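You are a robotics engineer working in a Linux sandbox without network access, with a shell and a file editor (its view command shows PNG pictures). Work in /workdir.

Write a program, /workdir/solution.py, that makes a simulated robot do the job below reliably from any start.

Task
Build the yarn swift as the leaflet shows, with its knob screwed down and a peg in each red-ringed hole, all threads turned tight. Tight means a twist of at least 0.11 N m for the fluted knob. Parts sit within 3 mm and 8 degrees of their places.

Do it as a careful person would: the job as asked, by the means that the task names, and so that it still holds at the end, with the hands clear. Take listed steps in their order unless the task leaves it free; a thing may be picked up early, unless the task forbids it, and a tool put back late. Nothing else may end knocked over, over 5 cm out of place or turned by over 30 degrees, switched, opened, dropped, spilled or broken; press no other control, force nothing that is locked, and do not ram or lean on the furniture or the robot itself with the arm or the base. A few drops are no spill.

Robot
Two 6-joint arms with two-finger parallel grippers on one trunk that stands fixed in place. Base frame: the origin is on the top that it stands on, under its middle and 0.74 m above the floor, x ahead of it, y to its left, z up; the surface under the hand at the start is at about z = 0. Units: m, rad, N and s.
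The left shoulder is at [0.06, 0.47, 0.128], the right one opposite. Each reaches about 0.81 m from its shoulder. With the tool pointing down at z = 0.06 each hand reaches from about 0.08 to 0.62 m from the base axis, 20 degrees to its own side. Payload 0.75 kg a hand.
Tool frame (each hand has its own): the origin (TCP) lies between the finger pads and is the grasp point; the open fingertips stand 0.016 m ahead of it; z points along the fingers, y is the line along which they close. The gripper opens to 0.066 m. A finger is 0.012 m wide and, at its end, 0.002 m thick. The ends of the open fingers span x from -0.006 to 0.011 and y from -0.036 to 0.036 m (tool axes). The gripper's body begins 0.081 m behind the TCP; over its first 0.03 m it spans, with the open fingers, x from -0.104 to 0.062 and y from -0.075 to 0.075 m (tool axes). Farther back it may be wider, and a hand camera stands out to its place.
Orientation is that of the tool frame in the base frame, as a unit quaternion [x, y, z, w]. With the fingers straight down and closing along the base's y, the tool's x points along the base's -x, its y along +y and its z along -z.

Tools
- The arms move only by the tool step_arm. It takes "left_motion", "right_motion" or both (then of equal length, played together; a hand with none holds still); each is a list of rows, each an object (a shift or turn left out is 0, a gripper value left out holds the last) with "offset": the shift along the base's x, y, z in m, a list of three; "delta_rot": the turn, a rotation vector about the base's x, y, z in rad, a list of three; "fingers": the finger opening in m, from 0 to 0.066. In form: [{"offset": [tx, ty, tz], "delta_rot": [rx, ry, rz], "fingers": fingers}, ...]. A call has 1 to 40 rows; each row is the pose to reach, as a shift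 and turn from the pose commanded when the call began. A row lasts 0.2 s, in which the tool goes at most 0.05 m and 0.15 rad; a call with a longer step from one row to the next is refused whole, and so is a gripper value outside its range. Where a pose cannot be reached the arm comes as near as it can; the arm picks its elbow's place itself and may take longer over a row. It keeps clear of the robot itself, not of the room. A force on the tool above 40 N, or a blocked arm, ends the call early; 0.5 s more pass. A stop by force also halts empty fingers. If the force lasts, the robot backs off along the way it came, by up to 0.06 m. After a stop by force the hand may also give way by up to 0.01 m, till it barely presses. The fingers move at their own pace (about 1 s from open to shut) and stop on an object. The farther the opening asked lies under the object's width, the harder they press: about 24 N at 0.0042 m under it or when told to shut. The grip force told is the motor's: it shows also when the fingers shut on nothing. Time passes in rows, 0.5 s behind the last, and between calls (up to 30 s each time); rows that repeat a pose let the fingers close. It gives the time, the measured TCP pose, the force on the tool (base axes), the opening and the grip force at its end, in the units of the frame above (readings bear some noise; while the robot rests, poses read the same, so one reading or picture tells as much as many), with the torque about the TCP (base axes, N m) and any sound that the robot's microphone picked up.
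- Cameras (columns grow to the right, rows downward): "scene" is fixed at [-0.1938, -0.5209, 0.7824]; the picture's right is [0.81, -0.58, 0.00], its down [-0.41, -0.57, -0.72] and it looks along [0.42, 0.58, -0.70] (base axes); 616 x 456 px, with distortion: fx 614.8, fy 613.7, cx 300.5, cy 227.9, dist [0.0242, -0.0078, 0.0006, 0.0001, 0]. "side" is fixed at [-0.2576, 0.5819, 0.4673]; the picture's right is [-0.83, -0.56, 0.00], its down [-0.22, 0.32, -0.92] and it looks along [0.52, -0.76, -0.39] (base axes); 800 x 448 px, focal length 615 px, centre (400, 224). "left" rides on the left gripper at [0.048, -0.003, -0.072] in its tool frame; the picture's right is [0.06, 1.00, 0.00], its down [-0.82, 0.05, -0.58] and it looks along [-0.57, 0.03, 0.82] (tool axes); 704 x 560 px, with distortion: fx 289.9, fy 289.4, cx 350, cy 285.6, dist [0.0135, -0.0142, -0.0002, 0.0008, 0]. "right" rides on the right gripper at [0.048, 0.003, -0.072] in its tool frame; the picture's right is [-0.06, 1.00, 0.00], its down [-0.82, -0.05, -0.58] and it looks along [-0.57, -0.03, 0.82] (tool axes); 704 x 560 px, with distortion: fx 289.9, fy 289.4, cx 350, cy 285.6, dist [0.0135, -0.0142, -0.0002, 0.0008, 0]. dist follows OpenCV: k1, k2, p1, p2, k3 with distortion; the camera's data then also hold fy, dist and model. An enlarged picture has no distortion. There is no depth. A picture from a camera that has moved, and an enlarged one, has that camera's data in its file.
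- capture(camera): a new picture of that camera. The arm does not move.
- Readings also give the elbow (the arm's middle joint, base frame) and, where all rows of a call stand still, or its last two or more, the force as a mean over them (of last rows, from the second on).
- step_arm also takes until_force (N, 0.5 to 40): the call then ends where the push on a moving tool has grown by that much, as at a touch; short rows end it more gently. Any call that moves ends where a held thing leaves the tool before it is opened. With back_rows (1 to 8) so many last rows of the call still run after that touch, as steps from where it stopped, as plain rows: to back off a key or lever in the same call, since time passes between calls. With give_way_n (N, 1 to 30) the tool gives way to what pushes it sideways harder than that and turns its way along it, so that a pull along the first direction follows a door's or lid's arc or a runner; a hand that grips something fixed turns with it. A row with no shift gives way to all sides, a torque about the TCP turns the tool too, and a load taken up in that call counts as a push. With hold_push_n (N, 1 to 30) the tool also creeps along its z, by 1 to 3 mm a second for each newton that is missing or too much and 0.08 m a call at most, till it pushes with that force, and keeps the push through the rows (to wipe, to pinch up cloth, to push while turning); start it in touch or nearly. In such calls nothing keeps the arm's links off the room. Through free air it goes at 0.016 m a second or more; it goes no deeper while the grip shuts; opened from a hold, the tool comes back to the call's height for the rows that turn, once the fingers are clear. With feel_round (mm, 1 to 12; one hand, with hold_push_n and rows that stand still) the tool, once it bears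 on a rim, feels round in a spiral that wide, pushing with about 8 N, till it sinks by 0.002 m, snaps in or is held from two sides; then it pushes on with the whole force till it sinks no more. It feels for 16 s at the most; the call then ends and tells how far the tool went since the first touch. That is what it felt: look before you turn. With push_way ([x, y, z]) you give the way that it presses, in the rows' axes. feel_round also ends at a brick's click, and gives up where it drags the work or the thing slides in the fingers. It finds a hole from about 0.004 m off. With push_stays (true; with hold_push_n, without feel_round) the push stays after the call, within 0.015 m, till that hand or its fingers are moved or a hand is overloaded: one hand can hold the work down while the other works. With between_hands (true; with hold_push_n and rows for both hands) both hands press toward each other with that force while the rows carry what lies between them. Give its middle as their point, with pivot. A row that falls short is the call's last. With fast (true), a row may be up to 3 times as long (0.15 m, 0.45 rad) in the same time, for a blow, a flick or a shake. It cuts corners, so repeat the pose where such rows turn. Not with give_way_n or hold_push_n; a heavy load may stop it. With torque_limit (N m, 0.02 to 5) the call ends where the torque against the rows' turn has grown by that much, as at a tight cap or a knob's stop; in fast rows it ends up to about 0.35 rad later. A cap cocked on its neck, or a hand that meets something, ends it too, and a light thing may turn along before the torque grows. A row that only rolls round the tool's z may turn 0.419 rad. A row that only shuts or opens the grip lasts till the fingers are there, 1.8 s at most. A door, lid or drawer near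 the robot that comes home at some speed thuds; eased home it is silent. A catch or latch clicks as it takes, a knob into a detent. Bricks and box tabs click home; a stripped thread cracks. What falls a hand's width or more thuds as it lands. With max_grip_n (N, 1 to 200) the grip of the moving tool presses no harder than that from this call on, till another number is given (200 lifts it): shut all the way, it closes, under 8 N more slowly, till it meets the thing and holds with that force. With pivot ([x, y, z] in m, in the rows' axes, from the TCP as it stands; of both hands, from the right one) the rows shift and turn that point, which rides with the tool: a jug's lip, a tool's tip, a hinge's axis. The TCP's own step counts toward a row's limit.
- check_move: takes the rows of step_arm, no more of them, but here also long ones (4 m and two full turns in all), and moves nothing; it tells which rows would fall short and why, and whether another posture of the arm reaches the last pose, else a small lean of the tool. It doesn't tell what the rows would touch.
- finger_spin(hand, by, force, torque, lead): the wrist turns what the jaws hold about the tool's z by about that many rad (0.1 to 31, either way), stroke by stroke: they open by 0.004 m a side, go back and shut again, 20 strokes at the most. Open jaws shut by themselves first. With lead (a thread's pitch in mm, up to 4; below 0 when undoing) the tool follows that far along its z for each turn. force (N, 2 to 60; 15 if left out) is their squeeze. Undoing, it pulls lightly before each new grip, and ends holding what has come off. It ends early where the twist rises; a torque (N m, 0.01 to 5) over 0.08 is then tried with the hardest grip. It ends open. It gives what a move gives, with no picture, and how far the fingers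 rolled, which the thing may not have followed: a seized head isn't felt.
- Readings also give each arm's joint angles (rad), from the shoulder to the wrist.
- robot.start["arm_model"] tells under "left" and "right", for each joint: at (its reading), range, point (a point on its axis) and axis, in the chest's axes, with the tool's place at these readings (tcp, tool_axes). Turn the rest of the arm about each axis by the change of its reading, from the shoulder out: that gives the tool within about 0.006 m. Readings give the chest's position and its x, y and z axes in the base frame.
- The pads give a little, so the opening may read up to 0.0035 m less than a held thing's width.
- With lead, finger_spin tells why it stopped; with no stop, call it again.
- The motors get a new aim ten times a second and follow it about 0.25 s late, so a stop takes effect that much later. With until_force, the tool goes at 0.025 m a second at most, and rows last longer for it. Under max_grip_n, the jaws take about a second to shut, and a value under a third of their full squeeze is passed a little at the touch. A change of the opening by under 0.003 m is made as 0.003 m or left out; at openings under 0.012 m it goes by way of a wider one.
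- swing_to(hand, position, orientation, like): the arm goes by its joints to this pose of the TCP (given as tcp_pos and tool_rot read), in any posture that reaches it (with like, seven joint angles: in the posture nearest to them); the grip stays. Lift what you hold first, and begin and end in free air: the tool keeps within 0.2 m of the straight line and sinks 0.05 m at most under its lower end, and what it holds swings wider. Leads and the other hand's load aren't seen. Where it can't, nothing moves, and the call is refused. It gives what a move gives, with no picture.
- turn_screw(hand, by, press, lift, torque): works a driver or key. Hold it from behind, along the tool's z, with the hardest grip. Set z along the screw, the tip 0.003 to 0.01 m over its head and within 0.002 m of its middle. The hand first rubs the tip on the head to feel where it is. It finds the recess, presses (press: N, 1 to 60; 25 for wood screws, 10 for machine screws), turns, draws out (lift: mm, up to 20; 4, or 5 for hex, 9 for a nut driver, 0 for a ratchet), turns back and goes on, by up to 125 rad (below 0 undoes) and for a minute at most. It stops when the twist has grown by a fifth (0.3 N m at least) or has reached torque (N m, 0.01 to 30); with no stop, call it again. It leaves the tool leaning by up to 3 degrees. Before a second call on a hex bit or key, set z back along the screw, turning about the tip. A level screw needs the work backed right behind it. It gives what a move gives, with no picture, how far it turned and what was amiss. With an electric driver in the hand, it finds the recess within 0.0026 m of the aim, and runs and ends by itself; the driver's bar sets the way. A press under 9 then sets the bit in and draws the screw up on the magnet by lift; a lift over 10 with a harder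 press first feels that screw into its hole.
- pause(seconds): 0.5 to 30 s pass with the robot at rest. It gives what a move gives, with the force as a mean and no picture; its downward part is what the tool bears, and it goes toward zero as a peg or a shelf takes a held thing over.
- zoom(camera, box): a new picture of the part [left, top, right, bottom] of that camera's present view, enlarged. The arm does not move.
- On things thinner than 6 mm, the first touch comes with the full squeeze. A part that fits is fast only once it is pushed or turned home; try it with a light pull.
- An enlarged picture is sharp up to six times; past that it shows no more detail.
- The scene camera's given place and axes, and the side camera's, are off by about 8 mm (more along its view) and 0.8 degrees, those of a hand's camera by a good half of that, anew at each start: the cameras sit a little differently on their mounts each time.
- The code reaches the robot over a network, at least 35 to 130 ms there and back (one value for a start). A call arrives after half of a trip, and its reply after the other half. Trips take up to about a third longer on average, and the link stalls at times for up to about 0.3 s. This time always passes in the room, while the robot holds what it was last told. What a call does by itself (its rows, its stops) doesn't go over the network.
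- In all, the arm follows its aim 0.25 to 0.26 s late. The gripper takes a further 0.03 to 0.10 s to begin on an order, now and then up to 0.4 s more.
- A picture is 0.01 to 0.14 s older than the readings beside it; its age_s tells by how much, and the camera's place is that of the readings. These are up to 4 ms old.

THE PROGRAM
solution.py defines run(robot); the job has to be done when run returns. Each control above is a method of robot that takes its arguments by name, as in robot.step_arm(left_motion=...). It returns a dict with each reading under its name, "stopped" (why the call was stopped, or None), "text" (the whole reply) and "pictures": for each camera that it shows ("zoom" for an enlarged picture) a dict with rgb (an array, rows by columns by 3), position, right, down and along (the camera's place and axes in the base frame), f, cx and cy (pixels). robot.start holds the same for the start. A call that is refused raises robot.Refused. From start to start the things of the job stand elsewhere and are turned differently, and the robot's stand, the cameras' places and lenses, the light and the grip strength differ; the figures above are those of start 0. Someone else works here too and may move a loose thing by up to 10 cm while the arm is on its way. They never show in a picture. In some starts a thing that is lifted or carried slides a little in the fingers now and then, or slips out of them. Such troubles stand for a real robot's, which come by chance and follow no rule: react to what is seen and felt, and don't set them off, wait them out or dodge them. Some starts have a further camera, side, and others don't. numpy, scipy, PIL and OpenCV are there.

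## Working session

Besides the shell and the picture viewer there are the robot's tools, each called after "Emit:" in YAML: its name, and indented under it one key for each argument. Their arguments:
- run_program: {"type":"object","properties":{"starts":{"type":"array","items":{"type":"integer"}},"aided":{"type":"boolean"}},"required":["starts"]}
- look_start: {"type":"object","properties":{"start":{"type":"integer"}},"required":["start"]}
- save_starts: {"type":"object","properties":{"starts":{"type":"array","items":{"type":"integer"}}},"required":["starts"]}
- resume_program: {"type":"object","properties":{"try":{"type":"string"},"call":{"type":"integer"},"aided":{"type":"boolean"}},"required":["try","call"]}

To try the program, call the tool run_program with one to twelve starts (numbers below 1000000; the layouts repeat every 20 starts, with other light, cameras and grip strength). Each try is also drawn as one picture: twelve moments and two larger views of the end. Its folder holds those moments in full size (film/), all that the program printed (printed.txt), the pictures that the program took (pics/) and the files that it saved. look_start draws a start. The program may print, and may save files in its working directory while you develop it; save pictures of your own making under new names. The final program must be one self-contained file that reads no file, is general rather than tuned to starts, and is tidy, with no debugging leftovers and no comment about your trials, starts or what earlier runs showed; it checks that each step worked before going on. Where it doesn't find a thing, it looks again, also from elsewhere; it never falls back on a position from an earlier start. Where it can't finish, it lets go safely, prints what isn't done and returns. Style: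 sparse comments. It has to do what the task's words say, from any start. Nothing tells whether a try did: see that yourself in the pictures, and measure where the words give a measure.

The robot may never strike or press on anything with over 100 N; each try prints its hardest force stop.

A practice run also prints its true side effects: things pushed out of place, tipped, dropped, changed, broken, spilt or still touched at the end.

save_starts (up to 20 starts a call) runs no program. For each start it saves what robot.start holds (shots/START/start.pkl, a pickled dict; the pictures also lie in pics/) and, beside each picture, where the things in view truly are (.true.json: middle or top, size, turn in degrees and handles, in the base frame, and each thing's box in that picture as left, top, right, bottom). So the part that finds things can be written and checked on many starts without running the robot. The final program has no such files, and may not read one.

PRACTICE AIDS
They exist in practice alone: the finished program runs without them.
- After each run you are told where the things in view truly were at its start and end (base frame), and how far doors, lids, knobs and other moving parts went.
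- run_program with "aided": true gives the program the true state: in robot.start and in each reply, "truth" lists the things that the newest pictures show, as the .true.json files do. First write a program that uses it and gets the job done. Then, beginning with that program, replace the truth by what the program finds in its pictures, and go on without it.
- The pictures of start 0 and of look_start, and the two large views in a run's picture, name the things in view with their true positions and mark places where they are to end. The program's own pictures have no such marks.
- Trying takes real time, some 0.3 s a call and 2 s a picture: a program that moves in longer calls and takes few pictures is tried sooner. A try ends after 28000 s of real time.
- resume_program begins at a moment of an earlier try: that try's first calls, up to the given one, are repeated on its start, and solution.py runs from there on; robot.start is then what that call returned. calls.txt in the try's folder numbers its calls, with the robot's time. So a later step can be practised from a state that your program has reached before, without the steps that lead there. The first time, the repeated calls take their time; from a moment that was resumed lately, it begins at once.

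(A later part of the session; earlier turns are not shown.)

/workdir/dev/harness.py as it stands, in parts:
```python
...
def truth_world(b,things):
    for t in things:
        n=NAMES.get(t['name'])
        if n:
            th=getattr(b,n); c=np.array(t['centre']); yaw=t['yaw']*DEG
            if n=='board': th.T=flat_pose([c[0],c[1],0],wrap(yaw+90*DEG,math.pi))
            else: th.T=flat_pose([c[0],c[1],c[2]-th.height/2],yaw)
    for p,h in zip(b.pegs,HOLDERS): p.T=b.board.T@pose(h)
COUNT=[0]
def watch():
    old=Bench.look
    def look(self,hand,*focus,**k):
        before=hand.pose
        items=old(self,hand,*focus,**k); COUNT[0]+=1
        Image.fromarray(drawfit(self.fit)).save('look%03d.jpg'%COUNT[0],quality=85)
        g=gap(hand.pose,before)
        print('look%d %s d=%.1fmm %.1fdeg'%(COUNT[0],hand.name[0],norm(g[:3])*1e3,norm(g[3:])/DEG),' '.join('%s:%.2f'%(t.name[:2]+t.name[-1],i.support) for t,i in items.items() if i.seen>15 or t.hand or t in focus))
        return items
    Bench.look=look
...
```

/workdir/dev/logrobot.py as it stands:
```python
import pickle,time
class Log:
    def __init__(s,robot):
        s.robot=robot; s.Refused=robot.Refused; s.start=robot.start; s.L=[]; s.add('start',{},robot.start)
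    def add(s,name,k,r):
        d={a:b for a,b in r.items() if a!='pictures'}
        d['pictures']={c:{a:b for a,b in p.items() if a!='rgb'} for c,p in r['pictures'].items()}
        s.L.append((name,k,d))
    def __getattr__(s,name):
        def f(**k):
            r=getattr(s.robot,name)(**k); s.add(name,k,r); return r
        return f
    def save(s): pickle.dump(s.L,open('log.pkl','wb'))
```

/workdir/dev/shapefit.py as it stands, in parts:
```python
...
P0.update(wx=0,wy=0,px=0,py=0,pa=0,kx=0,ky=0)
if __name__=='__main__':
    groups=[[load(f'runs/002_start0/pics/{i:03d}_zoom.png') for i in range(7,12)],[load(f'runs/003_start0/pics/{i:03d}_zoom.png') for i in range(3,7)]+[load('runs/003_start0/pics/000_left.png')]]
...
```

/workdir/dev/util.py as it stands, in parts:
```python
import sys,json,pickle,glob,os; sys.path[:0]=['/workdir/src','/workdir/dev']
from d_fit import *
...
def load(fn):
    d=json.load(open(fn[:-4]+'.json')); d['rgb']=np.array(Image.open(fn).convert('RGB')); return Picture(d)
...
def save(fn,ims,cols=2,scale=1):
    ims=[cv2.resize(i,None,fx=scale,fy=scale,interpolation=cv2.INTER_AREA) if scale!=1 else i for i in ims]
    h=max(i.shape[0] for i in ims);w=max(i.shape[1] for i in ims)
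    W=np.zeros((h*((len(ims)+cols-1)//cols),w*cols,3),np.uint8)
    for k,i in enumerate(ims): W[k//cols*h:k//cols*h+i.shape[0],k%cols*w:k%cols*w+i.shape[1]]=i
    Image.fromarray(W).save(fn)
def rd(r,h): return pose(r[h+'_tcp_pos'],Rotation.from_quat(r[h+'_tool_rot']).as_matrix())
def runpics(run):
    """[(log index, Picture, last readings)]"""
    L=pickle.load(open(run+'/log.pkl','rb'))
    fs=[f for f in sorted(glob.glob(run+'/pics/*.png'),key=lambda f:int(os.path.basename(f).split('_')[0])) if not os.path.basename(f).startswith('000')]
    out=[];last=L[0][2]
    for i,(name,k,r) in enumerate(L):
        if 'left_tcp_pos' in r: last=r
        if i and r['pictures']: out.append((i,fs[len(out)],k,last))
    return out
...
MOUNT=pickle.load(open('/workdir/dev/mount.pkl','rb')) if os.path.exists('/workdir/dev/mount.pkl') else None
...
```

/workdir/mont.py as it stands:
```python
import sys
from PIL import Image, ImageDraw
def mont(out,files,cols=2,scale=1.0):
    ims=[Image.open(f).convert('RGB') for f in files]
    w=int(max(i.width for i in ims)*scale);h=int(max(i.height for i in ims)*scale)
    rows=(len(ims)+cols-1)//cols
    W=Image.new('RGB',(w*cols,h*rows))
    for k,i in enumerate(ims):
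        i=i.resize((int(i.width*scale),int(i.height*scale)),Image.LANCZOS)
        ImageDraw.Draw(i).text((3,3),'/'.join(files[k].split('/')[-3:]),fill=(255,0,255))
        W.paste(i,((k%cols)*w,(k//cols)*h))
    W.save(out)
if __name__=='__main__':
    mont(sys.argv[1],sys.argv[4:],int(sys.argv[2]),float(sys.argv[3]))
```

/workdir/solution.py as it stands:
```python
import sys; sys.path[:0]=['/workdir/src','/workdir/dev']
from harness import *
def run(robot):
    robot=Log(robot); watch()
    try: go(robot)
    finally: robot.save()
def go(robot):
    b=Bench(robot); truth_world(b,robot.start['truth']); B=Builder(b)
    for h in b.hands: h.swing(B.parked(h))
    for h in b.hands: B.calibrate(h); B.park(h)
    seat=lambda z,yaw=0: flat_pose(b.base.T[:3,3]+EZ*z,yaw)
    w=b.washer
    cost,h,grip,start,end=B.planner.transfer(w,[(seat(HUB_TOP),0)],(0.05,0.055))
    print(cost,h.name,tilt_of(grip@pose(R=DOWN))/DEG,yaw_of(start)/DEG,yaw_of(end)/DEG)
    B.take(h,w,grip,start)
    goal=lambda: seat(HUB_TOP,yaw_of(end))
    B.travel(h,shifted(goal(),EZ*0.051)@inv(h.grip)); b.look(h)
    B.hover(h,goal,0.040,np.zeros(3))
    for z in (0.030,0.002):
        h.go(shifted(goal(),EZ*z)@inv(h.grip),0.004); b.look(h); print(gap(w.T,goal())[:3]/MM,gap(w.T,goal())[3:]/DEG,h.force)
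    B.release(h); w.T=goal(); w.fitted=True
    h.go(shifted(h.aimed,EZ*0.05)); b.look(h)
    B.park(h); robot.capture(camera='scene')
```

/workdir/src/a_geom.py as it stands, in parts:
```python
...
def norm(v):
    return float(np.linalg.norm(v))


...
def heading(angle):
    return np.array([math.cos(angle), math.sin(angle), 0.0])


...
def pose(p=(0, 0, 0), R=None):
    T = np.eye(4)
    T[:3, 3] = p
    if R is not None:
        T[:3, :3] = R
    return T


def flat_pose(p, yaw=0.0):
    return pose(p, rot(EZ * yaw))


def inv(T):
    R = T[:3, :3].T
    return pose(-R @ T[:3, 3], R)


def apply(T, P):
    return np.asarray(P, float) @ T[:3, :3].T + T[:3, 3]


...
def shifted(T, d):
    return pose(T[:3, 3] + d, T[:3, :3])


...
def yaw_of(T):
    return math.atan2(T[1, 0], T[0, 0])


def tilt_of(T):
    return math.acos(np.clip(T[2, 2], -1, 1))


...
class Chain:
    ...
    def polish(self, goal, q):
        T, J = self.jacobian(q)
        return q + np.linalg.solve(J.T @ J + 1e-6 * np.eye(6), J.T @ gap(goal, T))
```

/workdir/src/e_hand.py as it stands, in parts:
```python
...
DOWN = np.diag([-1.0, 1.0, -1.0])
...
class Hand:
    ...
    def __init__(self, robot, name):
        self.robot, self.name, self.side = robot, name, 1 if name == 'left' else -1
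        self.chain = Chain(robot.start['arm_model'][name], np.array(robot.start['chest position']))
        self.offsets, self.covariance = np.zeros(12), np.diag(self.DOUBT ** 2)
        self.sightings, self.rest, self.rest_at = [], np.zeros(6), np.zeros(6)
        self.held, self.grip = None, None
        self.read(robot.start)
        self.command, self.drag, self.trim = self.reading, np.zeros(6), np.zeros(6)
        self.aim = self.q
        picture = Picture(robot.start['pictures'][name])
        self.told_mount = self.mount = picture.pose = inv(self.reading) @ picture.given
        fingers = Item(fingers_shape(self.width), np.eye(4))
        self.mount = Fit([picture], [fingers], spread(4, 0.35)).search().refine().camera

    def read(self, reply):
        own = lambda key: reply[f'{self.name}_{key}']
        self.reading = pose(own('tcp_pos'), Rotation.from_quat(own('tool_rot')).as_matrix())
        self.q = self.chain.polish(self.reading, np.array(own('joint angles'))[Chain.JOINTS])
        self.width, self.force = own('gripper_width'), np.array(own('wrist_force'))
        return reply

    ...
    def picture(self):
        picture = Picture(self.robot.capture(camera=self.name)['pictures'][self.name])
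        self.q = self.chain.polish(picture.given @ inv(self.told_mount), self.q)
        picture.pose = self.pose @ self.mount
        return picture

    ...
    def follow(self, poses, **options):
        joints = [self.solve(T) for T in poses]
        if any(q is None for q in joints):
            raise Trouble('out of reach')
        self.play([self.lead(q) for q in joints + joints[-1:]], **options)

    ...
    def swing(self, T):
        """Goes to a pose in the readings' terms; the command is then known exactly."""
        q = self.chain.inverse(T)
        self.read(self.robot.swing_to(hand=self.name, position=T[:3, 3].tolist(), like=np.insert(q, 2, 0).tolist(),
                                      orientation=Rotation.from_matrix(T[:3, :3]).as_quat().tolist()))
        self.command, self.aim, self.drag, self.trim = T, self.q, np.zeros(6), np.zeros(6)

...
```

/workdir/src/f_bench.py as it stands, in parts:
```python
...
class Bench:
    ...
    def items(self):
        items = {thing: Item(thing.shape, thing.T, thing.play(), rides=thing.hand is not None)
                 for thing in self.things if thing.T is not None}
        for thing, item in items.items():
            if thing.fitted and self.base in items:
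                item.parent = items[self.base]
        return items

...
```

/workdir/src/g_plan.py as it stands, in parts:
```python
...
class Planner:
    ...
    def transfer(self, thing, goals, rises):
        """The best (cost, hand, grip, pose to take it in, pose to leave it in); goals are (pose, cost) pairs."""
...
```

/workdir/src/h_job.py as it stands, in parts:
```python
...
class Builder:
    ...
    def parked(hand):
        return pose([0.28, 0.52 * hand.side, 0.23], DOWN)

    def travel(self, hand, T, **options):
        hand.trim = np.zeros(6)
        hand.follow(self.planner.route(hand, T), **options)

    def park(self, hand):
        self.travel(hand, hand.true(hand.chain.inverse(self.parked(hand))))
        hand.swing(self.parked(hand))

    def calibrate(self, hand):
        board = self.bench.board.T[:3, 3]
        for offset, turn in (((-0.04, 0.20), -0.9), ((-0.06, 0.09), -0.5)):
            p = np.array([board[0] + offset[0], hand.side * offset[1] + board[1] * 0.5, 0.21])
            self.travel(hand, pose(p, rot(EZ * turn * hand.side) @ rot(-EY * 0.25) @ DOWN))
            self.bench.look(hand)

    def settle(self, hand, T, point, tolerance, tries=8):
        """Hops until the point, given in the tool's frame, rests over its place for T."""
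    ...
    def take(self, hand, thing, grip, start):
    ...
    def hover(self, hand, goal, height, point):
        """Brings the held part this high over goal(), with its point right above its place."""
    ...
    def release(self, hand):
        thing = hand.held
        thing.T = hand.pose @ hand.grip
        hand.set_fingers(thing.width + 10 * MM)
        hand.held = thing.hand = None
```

View /workdir/pics/m.png

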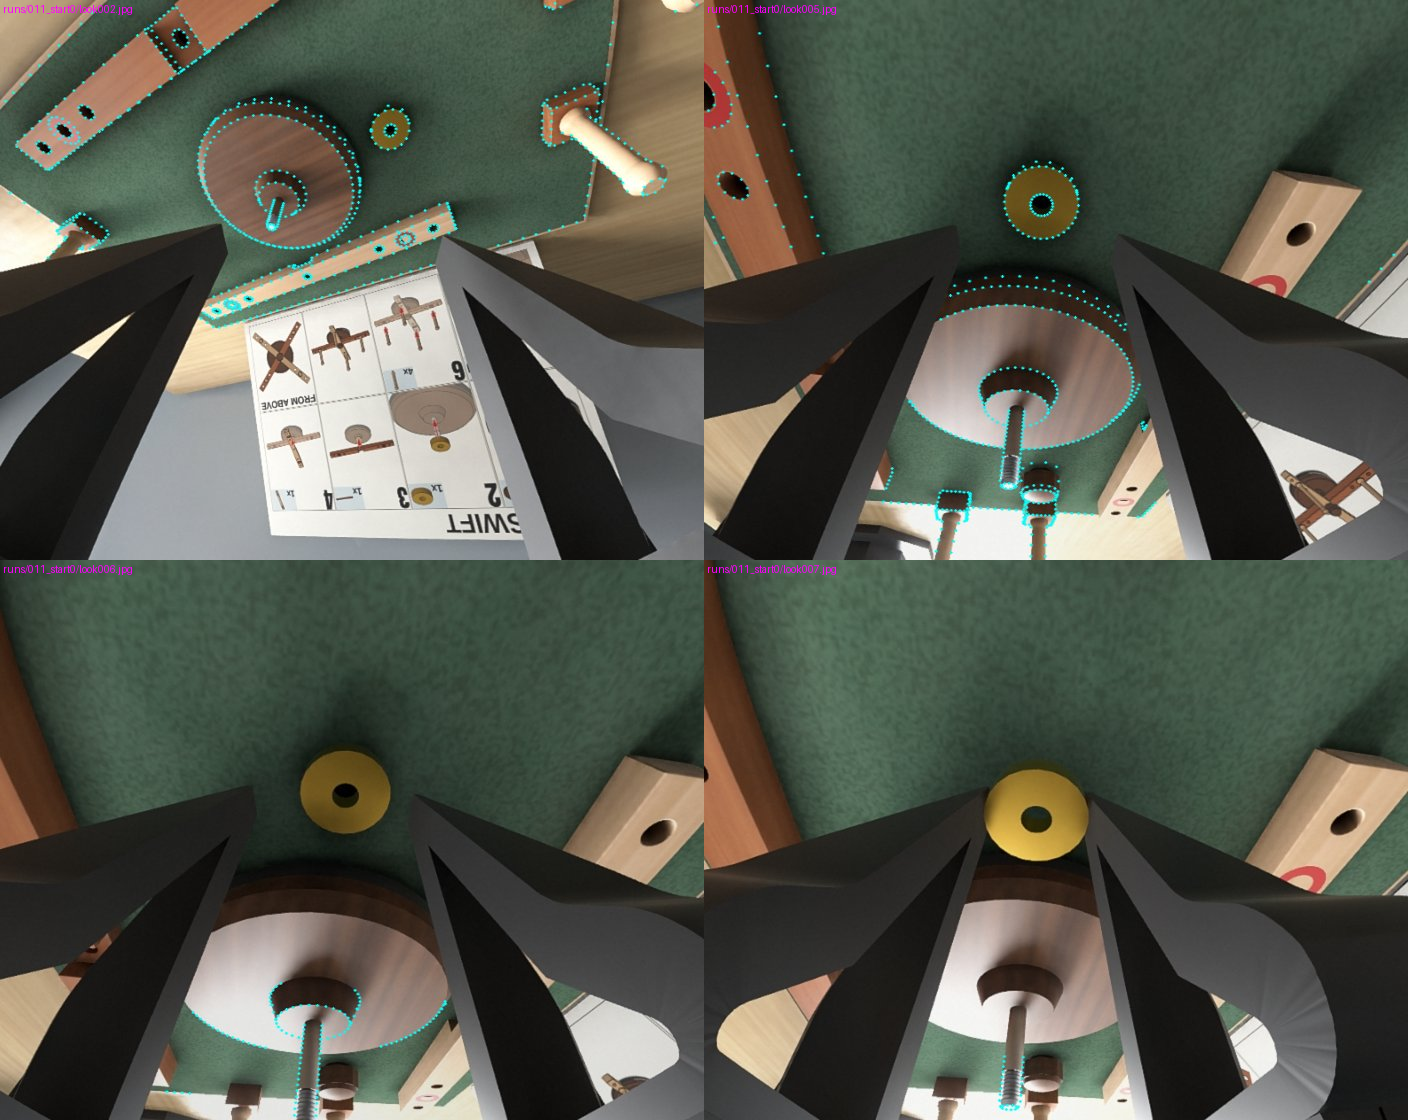

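```bash
cd /workdir; cat > dev/replay.py <<'E'
"""Replays a logged run against solution.py, as long as the calls are the same."""
import sys,os; sys.path[:0]=['/workdir','/workdir/src','/workdir/dev']
from util import *
class End(BaseException): pass
class Replay:
    class Refused(Exception): pass
    def __init__(s,run):
        s.L=pickle.load(open(run+'/log.pkl','rb')); s.k=0
        fs=sorted(glob.glob(run+'/pics/*.png'),key=lambda f:int(os.path.basename(f).split('_')[0]))
        s.files=[f for f in fs if not os.path.basename(f).startswith('000')]; s.n=0
        s.start=s.L[0][2]
        for c,p in s.start['pictures'].items(): p['rgb']=np.array(Image.open(f'{run}/pics/000_{c}.png').convert('RGB'))
    def __getattr__(s,name):
        def f(**k):
            s.k+=1
            if s.k>=len(s.L) or s.L[s.k][0]!=name: raise End(f'call {s.k}: {name}')
            r=s.L[s.k][2]
            for c,p in r['pictures'].items(): p['rgb']=np.array(Image.open(s.files[s.n]).convert('RGB')); s.n+=1
            return r
        return f
def replay(run):
    run=os.path.abspath(run); import solution
    os.makedirs('/tmp/replay',exist_ok=True); os.chdir('/tmp/replay')
    try: solution.run(Replay(run))
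    except End as e: print('replay ended',e)
if __name__=='__main__': replay(sys.argv[1])
E
cat > dev/t5.py <<'E'
from replay import *
import harness,solution
from harness import *
old=Bench.look
def look(self,hand,*f):
    r=old(self,hand,*f); fit=self.fit
    print('orth',np.abs(fit.camera[:3,:3]@fit.camera[:3,:3].T-np.eye(3)).max(),[('%.0e'%np.abs(i.T[:3,:3]@i.T[:3,:3].T-np.eye(3)).max()) for i in fit.items])
    return r
Bench.look=look
try: replay('../runs/011_start0')
except Trouble: pass
E
cd dev; python t5.py 2>&1 | cut -c1-200
```

```text
orth 1.3322676295501878e-15 ['0e+00', '0e+00', '2e-13', '4e-15', '2e-13', '3e-13', '3e-15', '6e-15', '0e+00', '4e-15', '1e-12']
look1 l d=4.7mm 3.0deg bod:0.97 bae:0.91 war:0.95 brr:0.95 par:0.96 knb:0.70 pe2:0.90 pe4:0.96
orth 9.992007221626409e-16 ['0e+00', '0e+00', '1e-10', '3e-12', '1e-10', '2e-10', '3e-15', '4e-12', '5e-15', '3e-12', '1e-12']
look2 l d=3.1mm 0.3deg bod:0.90 bae:0.92 war:0.90 brr:0.97 par:0.97 pe2:0.93
orth 1.2212453270876722e-15 ['0e+00', '0e+00', '9e-08', '2e-09', '8e-08', '2e-10', '0e+00', '3e-09', '8e-15', '3e-12', '8e-13']
look3 r d=3.8mm 2.3deg bod:0.86 bae:0.85 brr:0.89 par:0.94 knb:0.72 pe2:0.89 pe3:0.83 pe4:0.82
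orth 1.3322676295501878e-15 ['0e+00', '0e+00', '9e-08', '2e-06', '6e-05', '2e-07', '6e-15', '2e-06', '6e-12', '2e-09', '1e-12']
look4 r d=3.4mm 0.3deg bod:0.82 bae:0.89 war:0.93 brr:0.97 par:0.96 knb:0.84 pe4:0.83
3.914767710268694 left 0.0 -83.00000000003419 -90.00000000000001
orth 1.7763568394002505e-15 ['0e+00', '0e+00', '6e-04', '1e-02', '3e-01', '1e-03', '0e+00', '2e-05', '5e-11', '1e-05', '2e-11']
look5 l d=0.7mm 0.2deg bod:0.82 bae:0.93 war:0.94 brr:0.93 knb:0.87
orth 4.916793482426423e-16 ['0e+00', '0e+00', '1e+00', '1e+29', '3e-01', '1e+00', '0e+00', '2e-05', '5e-11', '1e-05', '6e-12']
look6 l d=2.9mm 0.2deg bod:0.77 bae:0.91 war:0.00
took washer width 29.0 err [-0.9  1.1 -0.3]
orth 1.5543122344752192e-15 ['0e+00', '0e+00', '1e+00', '1e+29', '3e-01', '1e+00', '0e+00', '2e-05', '5e-11', '1e-05', '2e-11']
look7 l d=2.1mm 0.2deg bod:0.77 bae:0.85 war:0.00
```

```bash
cd /workdir/src; python - <<'E'
s=open('a_geom.py').read()
s=s.replace('''def inv(T):
    R = T[:3, :3].T
    return pose(-R @ T[:3, 3], R)
''','''def inv(T):
    return np.linalg.inv(T)
''')
open('a_geom.py','w').write(s)
E
cd ../dev; python t5.py 2>&1 | cut -c1-200 | tail -8
```

```text
orth 8.881784197001252e-16 ['0e+00', '0e+00', '3e-16', '3e-15', '1e-15', '4e-16', '0e+00', '1e-15', '1e-15', '4e-15', '1e-15']
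look5 l d=0.6mm 0.2deg bod:0.82 bae:0.93 war:0.94 brr:0.98 par:0.92 knb:0.85
orth 6.661338147750939e-16 ['0e+00', '0e+00', '3e-16', '5e-15', '2e-15', '4e-16', '0e+00', '1e-15', '2e-15', '3e-15', '9e-16']
look6 l d=2.7mm 0.1deg bod:0.81 bae:0.91 war:0.96 brr:0.95 par:0.82 knb:0.90
took washer width 29.0 err [-0.8  1.  -0.2]
orth 1.1102230246251565e-15 ['0e+00', '0e+00', '2e-15', '5e-15', '2e-15', '4e-16', '0e+00', '1e-15', '1e-15', '2e-15', '1e-15']
look7 l d=2.0mm 0.2deg bod:0.79 bae:0.87 war:0.98 brr:1.00 par:0.78 knb:0.89
replay ended call 24: step_arm
```

Emit:
run_program:
  starts: [0]
  aided: true

```text
start 0: the program ran to its end; ended at 97 s after 50 calls; force stops 0; side effects: none; picture: runs/012_start0/film.png
truly, at the start (base frame, m): swift base middle [0.25, 0.0, 0.044], turned -90.0 degrees; thick bearing washer middle [0.247, 0.104, 0.013], turned 97.0 degrees; brown swift arm middle [0.135, 0.0, 0.017], turned -90.0 degrees; pale swift arm middle [0.36, -0.042, 0.017], turned 93.0 degrees; skein peg middle [0.295, -0.23, 0.063], turned -90.0 degrees; skein peg middle [0.295, 0.23, 0.063], turned -90.0 degrees; skein peg middle [0.205, -0.23, 0.063], turned -90.0 degrees; skein peg middle [0.205, 0.23, 0.063], turned -90.0 degrees; fluted knob middle [0.285, -0.157, 0.02], turned 104.0 degrees; green felt board middle [0.26, 0.0, 0.013], turned -90.0 degrees; swift leaflet middle [0.53, 0.0, 0.133], turned -90.0 degrees
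truly, at the end (base frame, m): swift base middle [0.25, 0.0, 0.044], turned -90.0 degrees; thick bearing washer middle [0.25, 0.0, 0.047], turned 89.0 degrees; brown swift arm middle [0.135, 0.0, 0.017], turned -90.0 degrees; pale swift arm middle [0.36, -0.042, 0.017], turned 93.0 degrees; skein peg middle [0.295, -0.23, 0.063], turned -90.0 degrees; skein peg middle [0.295, 0.23, 0.063], turned -90.0 degrees; skein peg middle [0.205, -0.23, 0.063], turned -90.0 degrees; skein peg middle [0.205, 0.23, 0.063], turned -90.0 degrees; fluted knob middle [0.285, -0.157, 0.02], turned 104.0 degrees
truly, parts that move: door lever turns from 0 (shut) to 40 (open) degrees: -0 at the start, -0 to -0 on the way, -0 at the end
look1 l d=5.0mm 3.0deg bod:0.97 bae:0.91 war:0.97 brr:0.94 par:0.96 knb:0.73 pe2:0.93 pe4:1.00
look2 l d=2.9mm 0.2deg bod:0.92 bae:0.90 war:0.90 brr:0.97 par:0.97 pe2:0.93
look3 r d=3.7mm 2.2deg bod:0.83 bae:0.85 brr:0.89 par:0.94 knb:0.74 pe2:0.86 pe3:0.77 pe4:0.85
look4 r d=3.6mm 0.3deg bod:0.83 bae:0.89 war:0.93 brr:0.96 par:0.97 knb:0.82 pe4:0.83
3.909024866730295 left 0.0 -83.00000000000001 -90.00000000000001
look5 l d=0.6mm 0.2deg bod:0.81 bae:0.92 war:0.95 brr:0.95 par:0.92 knb:0.89
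look6 l d=2.5mm 0.1deg bod:0.82 bae:0.91 war:0.96 brr:0.95 par:0.84 knb:0.93
took washer width 29.0 err [-1.9  0.7 -0.4]
look7 l d=2.2mm 0.2deg bod:0.76 bae:0.85 war:0.98 brr:1.00 par:0.82 knb:0.91
look8 l d=1.2mm 0.2deg bod:0.92 bae:0.96 war:1.00 brr:0.88 par:0.97 knb:0.92 pe3:1.00 pe4:1.00
look9 l d=2.8mm 0.1deg bod:0.91 bae:0.94 war:0.99 brr:0.91 par:0.98 knb:0.89 pe3:1.00 pe4:1.00
hover [-3.2  0.3 -1.2] [-0.  -0.1  0.1]
look10 l d=2.5mm 0.1deg bod:0.92 bae:0.93 war:0.99 brr:0.91 par:0.97 knb:0.87 pe3:1.00 pe4:1.00
hover [-2.5  0.4 -0.9] [ 0.  -0.3  0.1]
look11 l d=2.4mm 0.1deg bod:0.91 bae:0.93 war:0.99 brr:0.98 par:0.99 knb:0.89 pe3:1.00 pe4:1.00
hover [-2.8 -0.2  1.8] [-0.1  0.   0.3]
look12 l d=2.4mm 0.1deg bod:0.93 bae:0.94 war:0.99 brr:0.92 par:0.95 knb:0.84 pe3:1.00 pe4:1.00
hover [-2.8  0.2 -1. ] [-0.1  0.2  0.2]
look13 l d=2.7mm 0.1deg bod:0.91 bae:0.95 war:0.99 brr:0.90 par:0.99 knb:0.85 pe3:1.00 pe4:1.00
hover [-2.2 -0.3  0.6] [-0.3 -0.2  0. ]
look14 l d=2.7mm 0.2deg bod:0.93 bae:0.89 war:0.99 brr:0.91 par:1.00 knb:0.84 pe3:1.00 pe4:1.00
[-2.2 -0.6 35.8] [-0.5 -0.3 -0. ] [0.3 1.1 8.1]
look15 l d=2.9mm 0.1deg bod:0.84 bae:0.93 war:0.97 brr:0.94 par:1.00 knb:0.89 pe3:1.00 pe4:1.00
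[-0.   0.4  9.7] [ 8.3 -1.6 -0.2] [ 1.9 -1.2  4. ]
look16 l d=2.2mm 0.2deg bod:0.94 bae:0.93 war:0.98 brr:0.95 par:0.96 knb:0.90 pe3:1.00 pe4:1.00
```

```bash
cd /workdir/dev; cat > t6.py <<'E'
from util import *
np.set_printoptions(precision=1)
for i,f,k,last in runpics('../runs/012_start0')[:14]:
    if k['camera']=='scene': continue
    h=k['camera']; p=load(f); T=rd(last,h); g=gap(p.given,T@MOUNT[h])
    print(h,g[:3]*1e3,g[3:]*1e3,T[:3,:3].T@g[:3]*1e3)
E
python t6.py
```

```text
left [-1.5  1.5  0.2] [ 1.5 -0.8  2.2] [ 2.  -0.2 -0.7]
left [-1.2  1.6 -0.1] [ 1.7 -0.6 -0.3] [ 1.8  0.9 -0.3]
right [ 0.8  0.2 -0.1] [-0.5  0.2  0.3] [-0.6 -0.6  0.2]
right [ 1.   0.1 -0.1] [-0.7 -0.2  2.5] [-0.9 -0.3  0.3]
left [-1.3  1.9  0.1] [0.1 0.  0.3] [ 2.1 -1.  -0.1]
left [-1.2  1.8  0.2] [-0.5 -0.6  0.6] [ 2.  -0.9 -0.1]
left [-1.4  1.6  0.1] [ 0.8 -1.   1.2] [ 1.8 -1.2 -0. ]
left [-1.2  1.7  0.1] [ 0.9 -0.4  0.6] [ 1.7 -1.2 -0.1]
left [-1.   2.   0.1] [ 0.1 -0.1  0.6] [ 2.  -1.  -0.1]
left [-1.2  1.7  0.1] [-0.8 -1.   0.4] [ 1.7 -1.2 -0. ]
left [-1.3  1.7  0. ] [ 0.7 -1.4  1.2] [ 1.7 -1.2  0. ]
left [-1.4  1.7  0.4] [ 0.4 -0.9  0.9] [ 1.7 -1.4 -0.3]
left [-1.4  1.8  0. ] [ 0.1 -0.4  0.6] [ 1.8 -1.4  0. ]
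left [-1.5  1.6  0.1] [-0.9  1.6  1.5] [ 1.6 -1.4 -0.1]
```

```bash
cd /workdir/src; python - <<'E'
s=open('e_hand.py').read()
s=s.replace("        self.q = self.chain.polish(picture.given @ inv(self.told_mount), self.q)\n","")
s=s.replace("self.told_mount = self.mount = picture.pose = inv(self.reading) @ picture.given","picture.pose = inv(self.reading) @ picture.given")
open('e_hand.py','w').write(s)
E
cd ..; cat > solution.py <<'E'
import sys; sys.path[:0]=['/workdir/src','/workdir/dev']
from harness import *
def run(robot):
    robot=Log(robot); watch(quiet=True)
    try: go(robot)
    finally: robot.save()
def put(B,t,goals,rises,clear,point=np.zeros(3),last=0.001):
    b=B.bench
    cost,h,grip,start,end=B.planner.transfer(t,goals,rises)
    print('==',t.name,'cost %.1f'%cost,h.name,'tilt %.0f'%(tilt_of(grip@pose(R=DOWN))/DEG),grip[:3,3]/MM,'yaw %.0f %.0f'%(yaw_of(start)/DEG,yaw_of(end)/DEG))
    for o in b.hands:
        if o is not h and norm(o.reading[:3,3]-B.parked(o)[:3,3])>0.03: B.park(o)
    B.take(h,t,grip,start)
    rel=end[:3,3]-b.base.T[:3,3]
    goal=lambda: pose(b.base.T[:3,3]+rel,end[:3,:3])
    B.travel(h,shifted(goal(),EZ*(clear+0.015))@inv(h.grip)); b.look(h)
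    B.hover(h,goal,clear+0.004,point)
    for z in (clear-0.006,last):
        h.go(shifted(goal(),EZ*z)@inv(h.grip),0.004); b.look(h); print('down',gap(t.T,goal())[:3]/MM,gap(t.T,goal())[3:]/DEG,h.force)
    B.release(h); t.fitted=True
    h.go(shifted(h.aimed,EZ*0.05)); b.look(h); print('rests',gap(t.T,goal())[:3]/MM,gap(t.T,goal())[3:]/DEG)
    return h
def go(robot):
    b=Bench(robot); truth_world(b,robot.start['truth']); B=Builder(b)
    for h in b.hands: h.swing(B.parked(h))
    for h in b.hands: B.calibrate(h); B.park(h)
    seat=lambda z,yaw=0: flat_pose(b.base.T[:3,3]+EZ*z,yaw)
    put(B,b.washer,[(seat(HUB_TOP),0)],(0.05,0.055),0.036)
    put(B,b.brown,[(seat(0.042,a*DEG),0) for a in (45,135)],(0.05,0.045),0.028)
    put(B,b.pale,[(seat(0.042,yaw_of(b.brown.T)+90*DEG),0)],(0.05,0.045),0.028)
    for h in b.hands: B.park(h)
    robot.capture(camera='scene')
E
python - <<'E'
s=open('/workdir/dev/harness.py').read()
s=s.replace("def watch():","def watch(quiet=False):").replace("        print('look%d","        if not quiet or norm(g[:3])>0.0015: print('look%d")
open('/workdir/dev/harness.py','w').write(s)
E
```

```text
(no output)
```

Emit:
run_program:
  starts: [0]
  aided: true

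```text
start 0: the program ran to its end; ended at 159 s after 82 calls; force stops 0; side effects: none; picture: runs/013_start0/film.png
truly, at the start (base frame, m): swift base middle [0.25, 0.0, 0.044], turned -90.0 degrees; thick bearing washer middle [0.247, 0.104, 0.013], turned 97.0 degrees; brown swift arm middle [0.135, 0.0, 0.017], turned -90.0 degrees; pale swift arm middle [0.36, -0.042, 0.017], turned 93.0 degrees; skein peg middle [0.295, -0.23, 0.063], turned -90.0 degrees; skein peg middle [0.295, 0.23, 0.063], turned -90.0 degrees; skein peg middle [0.205, -0.23, 0.063], turned -90.0 degrees; skein peg middle [0.205, 0.23, 0.063], turned -90.0 degrees; fluted knob middle [0.285, -0.157, 0.02], turned 104.0 degrees; green felt board middle [0.26, 0.0, 0.013], turned -90.0 degrees; swift leaflet middle [0.53, 0.0, 0.133], turned -90.0 degrees
truly, at the end (base frame, m): swift base middle [0.25, 0.0, 0.044], turned -90.0 degrees; thick bearing washer middle [0.25, 0.001, 0.047], turned 89.0 degrees; brown swift arm middle [0.218, 0.003, 0.041], turned -90.0 degrees; pale swift arm middle [0.251, 0.0, 0.059], turned 137.0 degrees; skein peg middle [0.295, -0.23, 0.063], turned -90.0 degrees; skein peg middle [0.295, 0.23, 0.063], turned -90.0 degrees; skein peg middle [0.205, -0.23, 0.063], turned -90.0 degrees; skein peg middle [0.205, 0.23, 0.063], turned -90.0 degrees; fluted knob middle [0.285, -0.157, 0.02], turned 104.0 degrees
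truly, parts that move: door lever turns from 0 (shut) to 40 (open) degrees: -0 at the start, -0 to -0 on the way, -0 at the end
look1 l d=4.9mm 3.0deg bod:0.97 bae:0.90 war:0.97 brr:0.97 par:0.97 knb:0.70 pe2:0.90 pe4:0.96
look2 l d=2.1mm 0.3deg bod:0.91 bae:0.91 war:0.90 brr:0.97 par:0.97 pe2:0.90
look3 r d=3.8mm 2.4deg bod:0.84 bae:0.87 brr:0.91 par:0.94 knb:0.74 pe2:0.86 pe3:0.80 pe4:0.82
look4 r d=3.0mm 0.2deg bod:0.82 bae:0.88 war:0.93 brr:0.97 par:0.95 knb:0.77 pe4:0.82
== washer cost 3.9 left tilt 0 [ 3.  0. 17.] yaw -83 -90
took washer width 29.0 err [-1.7 -0.2 -0.2]
hover [-0.3  0.3 -1.5] [ 0.3 -0.2  0.2]
down [-0.4 -0.2 29.8] [ 0.3 -0.2  0.1] [-0.3 -2.3  0.9]
down [-0.2 -0.5  1.7] [ 0.1 -0.3 -0. ] [ 0.8 -0.5  0.5]
rests [ 0.1 -0.2  0.8] [-0.3 -0.2 -0. ]
== brown bar cost 1.6 right tilt 0 [-24.   0.  19.] yaw 90 45
look13 r d=2.8mm 0.3deg bod:0.94 bae:0.93 brr:0.97 pe1:0.86
took brown bar width 25.2 err [ 0.  -1.1 -1.7]
hover [-0.4  0.  -1.3] [-0.3 -0.2  0.1]
down [-0.1  1.  27.8] [ 1.8 -2.4 -0.1] [ 0.4 -1.6  7. ]
down [-0.   0.2 18.2] [ 2.8  0.8 -3.8] [-3.3 -7.8 15.3]
rests [-0.1  0.3 18.3] [ 3.   0.5 -3.2]
== pale bar cost 1.7 right tilt 10 [-37.1   0.   20.1] yaw 93 132
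look21 r d=1.8mm 0.3deg bod:0.94 bae:0.80 par:0.94 pe2:0.76
took pale bar width 25.2 err [-1.6 -1.6 -2.2]
hover [ 0.  -0.1 -0.6] [-0.1 -0.3 -0. ]
down [-0.2  0.1 22.6] [ 0.1 -0.4 -0.1] [-0.7 -0.5  0.5]
down [0.  0.2 8.7] [3.2 2.  0.8] [-0.4 -1.3  5.3]
rests [-0.   0.2  9.2] [3.8 2.4 3.2]
```

```bash
cd /workdir; python mont.py pics/m.png 3 0.8 runs/013_start0/look0{14,16,17,18,19,20}.jpg
```

```text
(no output)
```

View /workdir/pics/m.png

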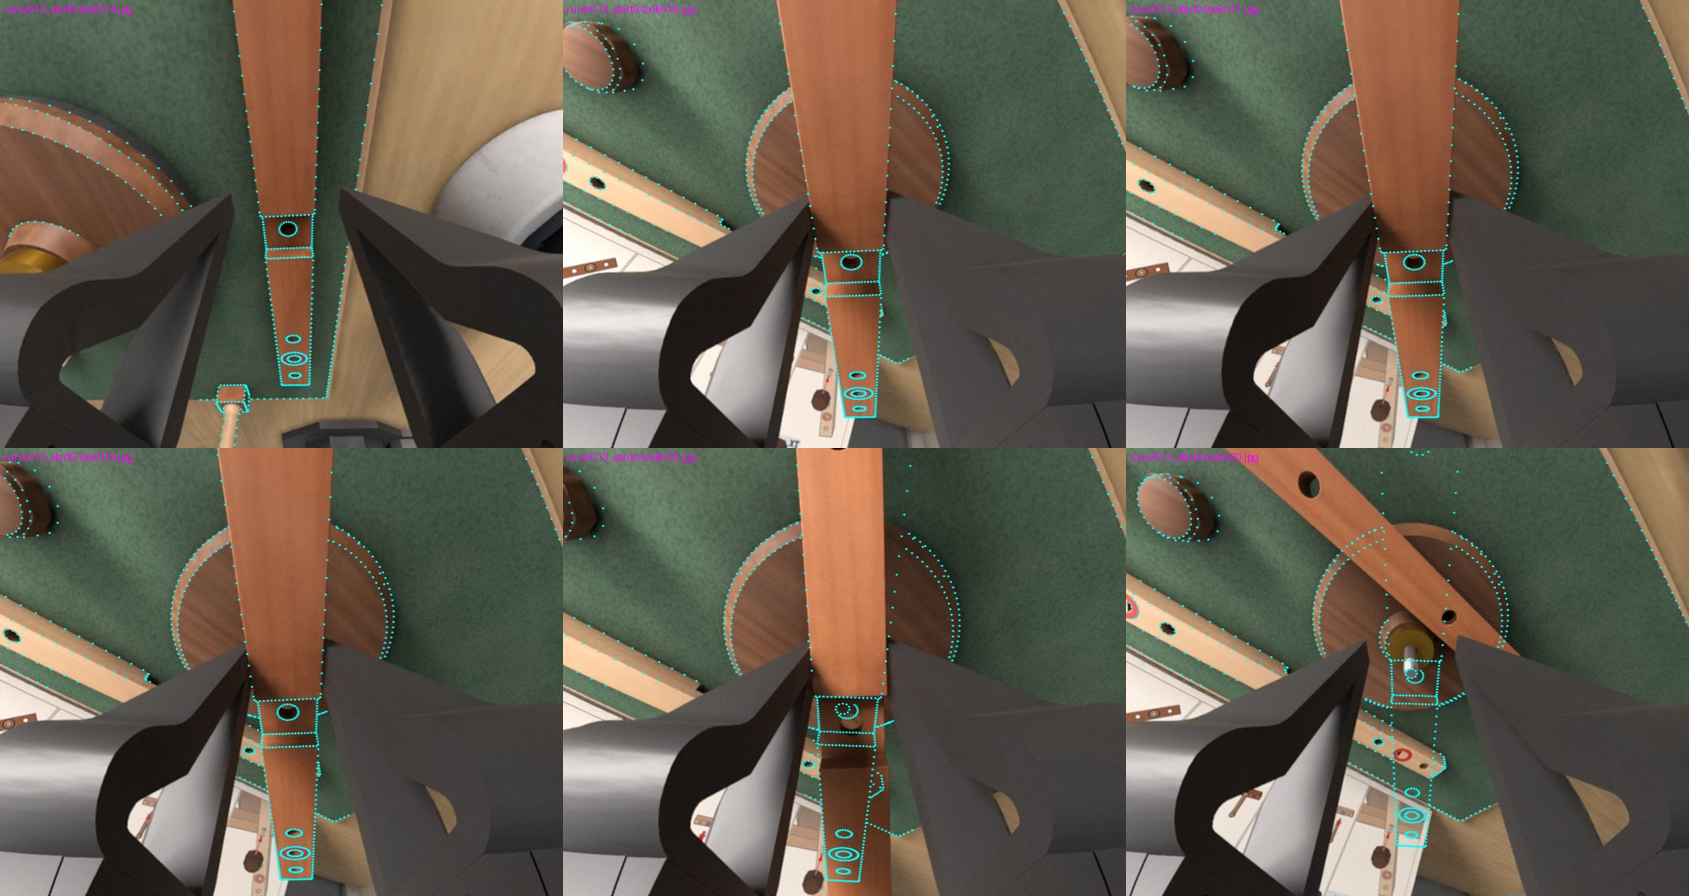

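```bash
cd /workdir; cat > dev/exp.py <<'E'
from harness import *
def plan_take(B,t,goals,rises):
    b=B.bench
    cost,h,grip,start,end=B.planner.transfer(t,goals,rises)
    print('==',t.name,'cost %.1f'%cost,h.name,'tilt %.0f'%(tilt_of(grip@pose(R=DOWN))/DEG),grip[:3,3]/MM,'yaw %.0f %.0f'%(yaw_of(start)/DEG,yaw_of(end)/DEG))
    for o in b.hands:
        if o is not h and norm(o.reading[:3,3]-B.parked(o)[:3,3])>0.03: B.park(o)
    B.take(h,t,grip,start)
    rel=end[:3,3]-b.base.T[:3,3]
    return h,lambda: pose(b.base.T[:3,3]+rel,end[:3,:3])
def begin(robot):
    b=Bench(robot); truth_world(b,robot.start['truth']); B=Builder(b)
    for h in b.hands: h.swing(B.parked(h))
    for h in b.hands: B.calibrate(h); B.park(h)
    return b,B,lambda z,yaw=0: flat_pose(b.base.T[:3,3]+EZ*z,yaw)
def spiral(h,T,radius,turns=2,deeper=0.002,n=8):
    s=np.arange(1,turns*n+1)/(turns*n)
    return [shifted(T,radius*min(1,0.25+1.1*a)*heading(2*math.pi*turns*a)-EZ*deeper*a) for a in s]+[shifted(T,-EZ*deeper)]
E
cat > solution.py <<'E'
import sys; sys.path[:0]=['/workdir/src','/workdir/dev']
from exp import *
def run(robot):
    robot=Log(robot); watch(quiet=True)
    try: go(robot)
    finally: robot.save()
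def go(robot):
    b,B,seat=begin(robot); t=b.brown; rng=np.random.default_rng(1)
    h,goal=plan_take(B,t,[(seat(0.070,a*DEG),0) for a in (45,135)],(0.05,0.02))
    B.travel(h,shifted(goal(),EZ*0.015)@inv(h.grip)); b.look(h)
    st=lambda: '%s %s F%4.1f'%(gap(t.T,goal())[:3]/MM,gap(t.T,goal())[3:5]/DEG,h.force[2])
    for k in range(16):
        off=heading(rng.uniform(0,7))*rng.uniform(0.3,2.0)*MM
        T=shifted(goal(),off+EZ*0.004)@inv(h.grip)
        h.go(T); B.settle(h,T,apply(h.grip,np.zeros(3)),1*MM,4); b.look(h); s='%2d hov %s'%(k,gap(t.T,goal())[:3]/MM)
        T=shifted(T,-EZ*0.008); h.go(T,0.003); b.look(h); s+=' | dn '+st()
        if t.T[2,3]-goal()[2,3]>-0.002:
            h.follow(spiral(h,T,0.002)); b.look(h); s+=' | sp '+st()
        print(s,b.base.T[:2,3]/MM)
        h.go(shifted(h.aimed,EZ*0.014),0.004)
E
```

```text
(no output)
```

Emit:
run_program:
  starts: [0]
  aided: true

```text
start 0: the program ran to its end; ended at 232 s after 141 calls; force stops 0; side effects: sw low is still touched; picture: runs/014_start0/film.png
truly, at the start (base frame, m): swift base middle [0.25, 0.0, 0.044], turned -90.0 degrees; thick bearing washer middle [0.247, 0.104, 0.013], turned 97.0 degrees; brown swift arm middle [0.135, 0.0, 0.017], turned -90.0 degrees; pale swift arm middle [0.36, -0.042, 0.017], turned 93.0 degrees; skein peg middle [0.295, -0.23, 0.063], turned -90.0 degrees; skein peg middle [0.295, 0.23, 0.063], turned -90.0 degrees; skein peg middle [0.205, -0.23, 0.063], turned -90.0 degrees; skein peg middle [0.205, 0.23, 0.063], turned -90.0 degrees; fluted knob middle [0.285, -0.157, 0.02], turned 104.0 degrees; green felt board middle [0.26, 0.0, 0.013], turned -90.0 degrees; swift leaflet middle [0.53, 0.0, 0.133], turned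 -90.0 degrees
truly, at the end (base frame, m): swift base middle [0.25, 0.0, 0.044], turned -90.0 degrees; thick bearing washer middle [0.247, 0.104, 0.013], turned 97.0 degrees; brown swift arm middle [0.25, -0.003, 0.094], turned -45.0 degrees; pale swift arm middle [0.36, -0.042, 0.017], turned 93.0 degrees; skein peg middle [0.295, -0.23, 0.063], turned -90.0 degrees; skein peg middle [0.295, 0.23, 0.063], turned -90.0 degrees; skein peg middle [0.205, -0.23, 0.063], turned -90.0 degrees; skein peg middle [0.205, 0.23, 0.063], turned -90.0 degrees; fluted knob middle [0.285, -0.157, 0.02], turned 104.0 degrees; green felt board middle [0.26, 0.0, 0.013], turned -90.0 degrees; swift leaflet middle [0.53, 0.0, 0.133], turned -90.0 degrees
truly, parts that move: door lever turns from 0 (shut) to 40 (open) degrees: -0 at the start, -0 to -0 on the way, -0 at the end
look1 l d=4.7mm 3.0deg bod:0.97 bae:0.88 war:0.97 brr:0.94 par:0.96 knb:0.70 pe2:0.93 pe4:1.00
look2 l d=2.1mm 0.2deg bod:0.91 bae:0.91 war:0.90 brr:0.97 par:0.97 pe2:0.95
look3 r d=3.9mm 2.2deg bod:0.84 bae:0.83 brr:0.90 par:0.95 knb:0.74 pe2:0.86 pe3:0.77 pe4:0.80
look4 r d=2.9mm 0.2deg bod:0.81 bae:0.89 war:0.93 brr:0.96 par:0.95 knb:0.79 pe4:0.85
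== brown bar cost 1.0 left tilt 10 [-26.1   0.   20.1] yaw -90 -45
look5 l d=2.2mm 0.1deg bod:0.98 bae:0.94 brr:0.97 pe3:0.95
took brown bar width 25.2 err [-1.2  1.7 -1.1]
 0 hov [-2.3 -1.3  3. ] | dn [-2.4 -1.7 -0.2] [-1.9 -2. ] F 7.4 | sp [-1.2 -3.7 -0. ] [-2.2 -2.5] F 4.5 [250.2   0.9]
 1 hov [1.6 1.8 2.7] | dn [ 0.2  2.3 -5.7] [-0.   0.3] F 0.1 [250.4   0.9]
 2 hov [-0.6  0.7  3.3] | dn [-0.8  0.7 -4.1] [0. 0.] F-0.1 [250.6   0.7]
 3 hov [ 1.2 -0.   1.8] | dn [ 1.3 -1.6 -0.4] [-0.1 -0.2] F 6.7 | sp [ 1.7 -3.3 -0.2] [-1.7 -1.3] F 4.9 [250.6   0.5]
 4 hov [-0.2 -0.3  2.3] | dn [-0.1 -0.7 -0.7] [-0.5  0.1] F 6.0 | sp [-0.1 -0.2 -1.1] [-0.4  0.2] F 3.9 [250.8   0.2]
 5 hov [ 0.2 -0.4  3. ] | dn [ 0.7 -2.1 -0.3] [-0.8 -0.3] F 7.0 | sp [ 1.9 -3.9 -0.1] [-1.2 -1. ] F 2.0 [250.8   0.1]
 6 hov [-0.5  1.   3.1] | dn [-1.1  2.  -5.1] [0.3 0. ] F 0.0 [251.   -0.1]
 7 hov [0.3 0.8 2.7] | dn [-0.1  0.1 -3.1] [-0.2  0.3] F-0.2 [250.9  -0.3]
 8 hov [0.6 0.6 3.1] | dn [ 0.8  0.2 -0.7] [-0. -0.] F 3.7 | sp [-0.5  0.5 -7.9] [0.3 0.1] F-0.3 [251.   -0.4]
 9 hov [0.1 0.7 4.7] | dn [-0.2  0.3 -3.2] [-0.2 -0.1] F-0.7 [251.   -0.5]
10 hov [ 0.2 -1.1  4.7] | dn [ 0.5 -2.2 -0.4] [-0.3 -0.1] F 7.5 | sp [ 0.6 -3.9 -0.2] [-1.2 -0.5] F 1.4 [251.1  -0.7]
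11 hov [-2.6 -0.5  3.7] | dn [-2.4 -1.2 -0.4] [-0.5 -0.7] F 6.9 | sp [-1.4 -3.5 -0.1] [-1.4 -1.4] F 3.5 [251.2  -0.9]
12 hov [1.6 1.4 2.1] | dn [ 1.1  0.8 -0.9] [-0.5  0.2] F 6.1 | sp [-0.1  0.6 -5.9] [ 0.2 -0.1] F-0.7 [251.2  -1.1]
13 hov [ 0.1 -0.9  3.6] | dn [-0.1 -0.6 -0.6] [-0.8 -0.8] F 7.2 | sp [-0.1  0.  -1. ] [-0.7 -0.8] F 3.4 [251.2  -1.3]
14 hov [0.8 2.6 5. ] | dn [ 0.8  1.7 -3.3] [-0.2 -0.1] F 0.1 [251.3  -1.3]
15 hov [-0.7 -0.2  3.6] | dn [-0.8 -1.2 -0.3] [-0.1 -0.2] F 7.1 | sp [ 0.4 -3.1 -0.1] [-1.4 -1.3] F 4.0 [251.3  -1.6]
```

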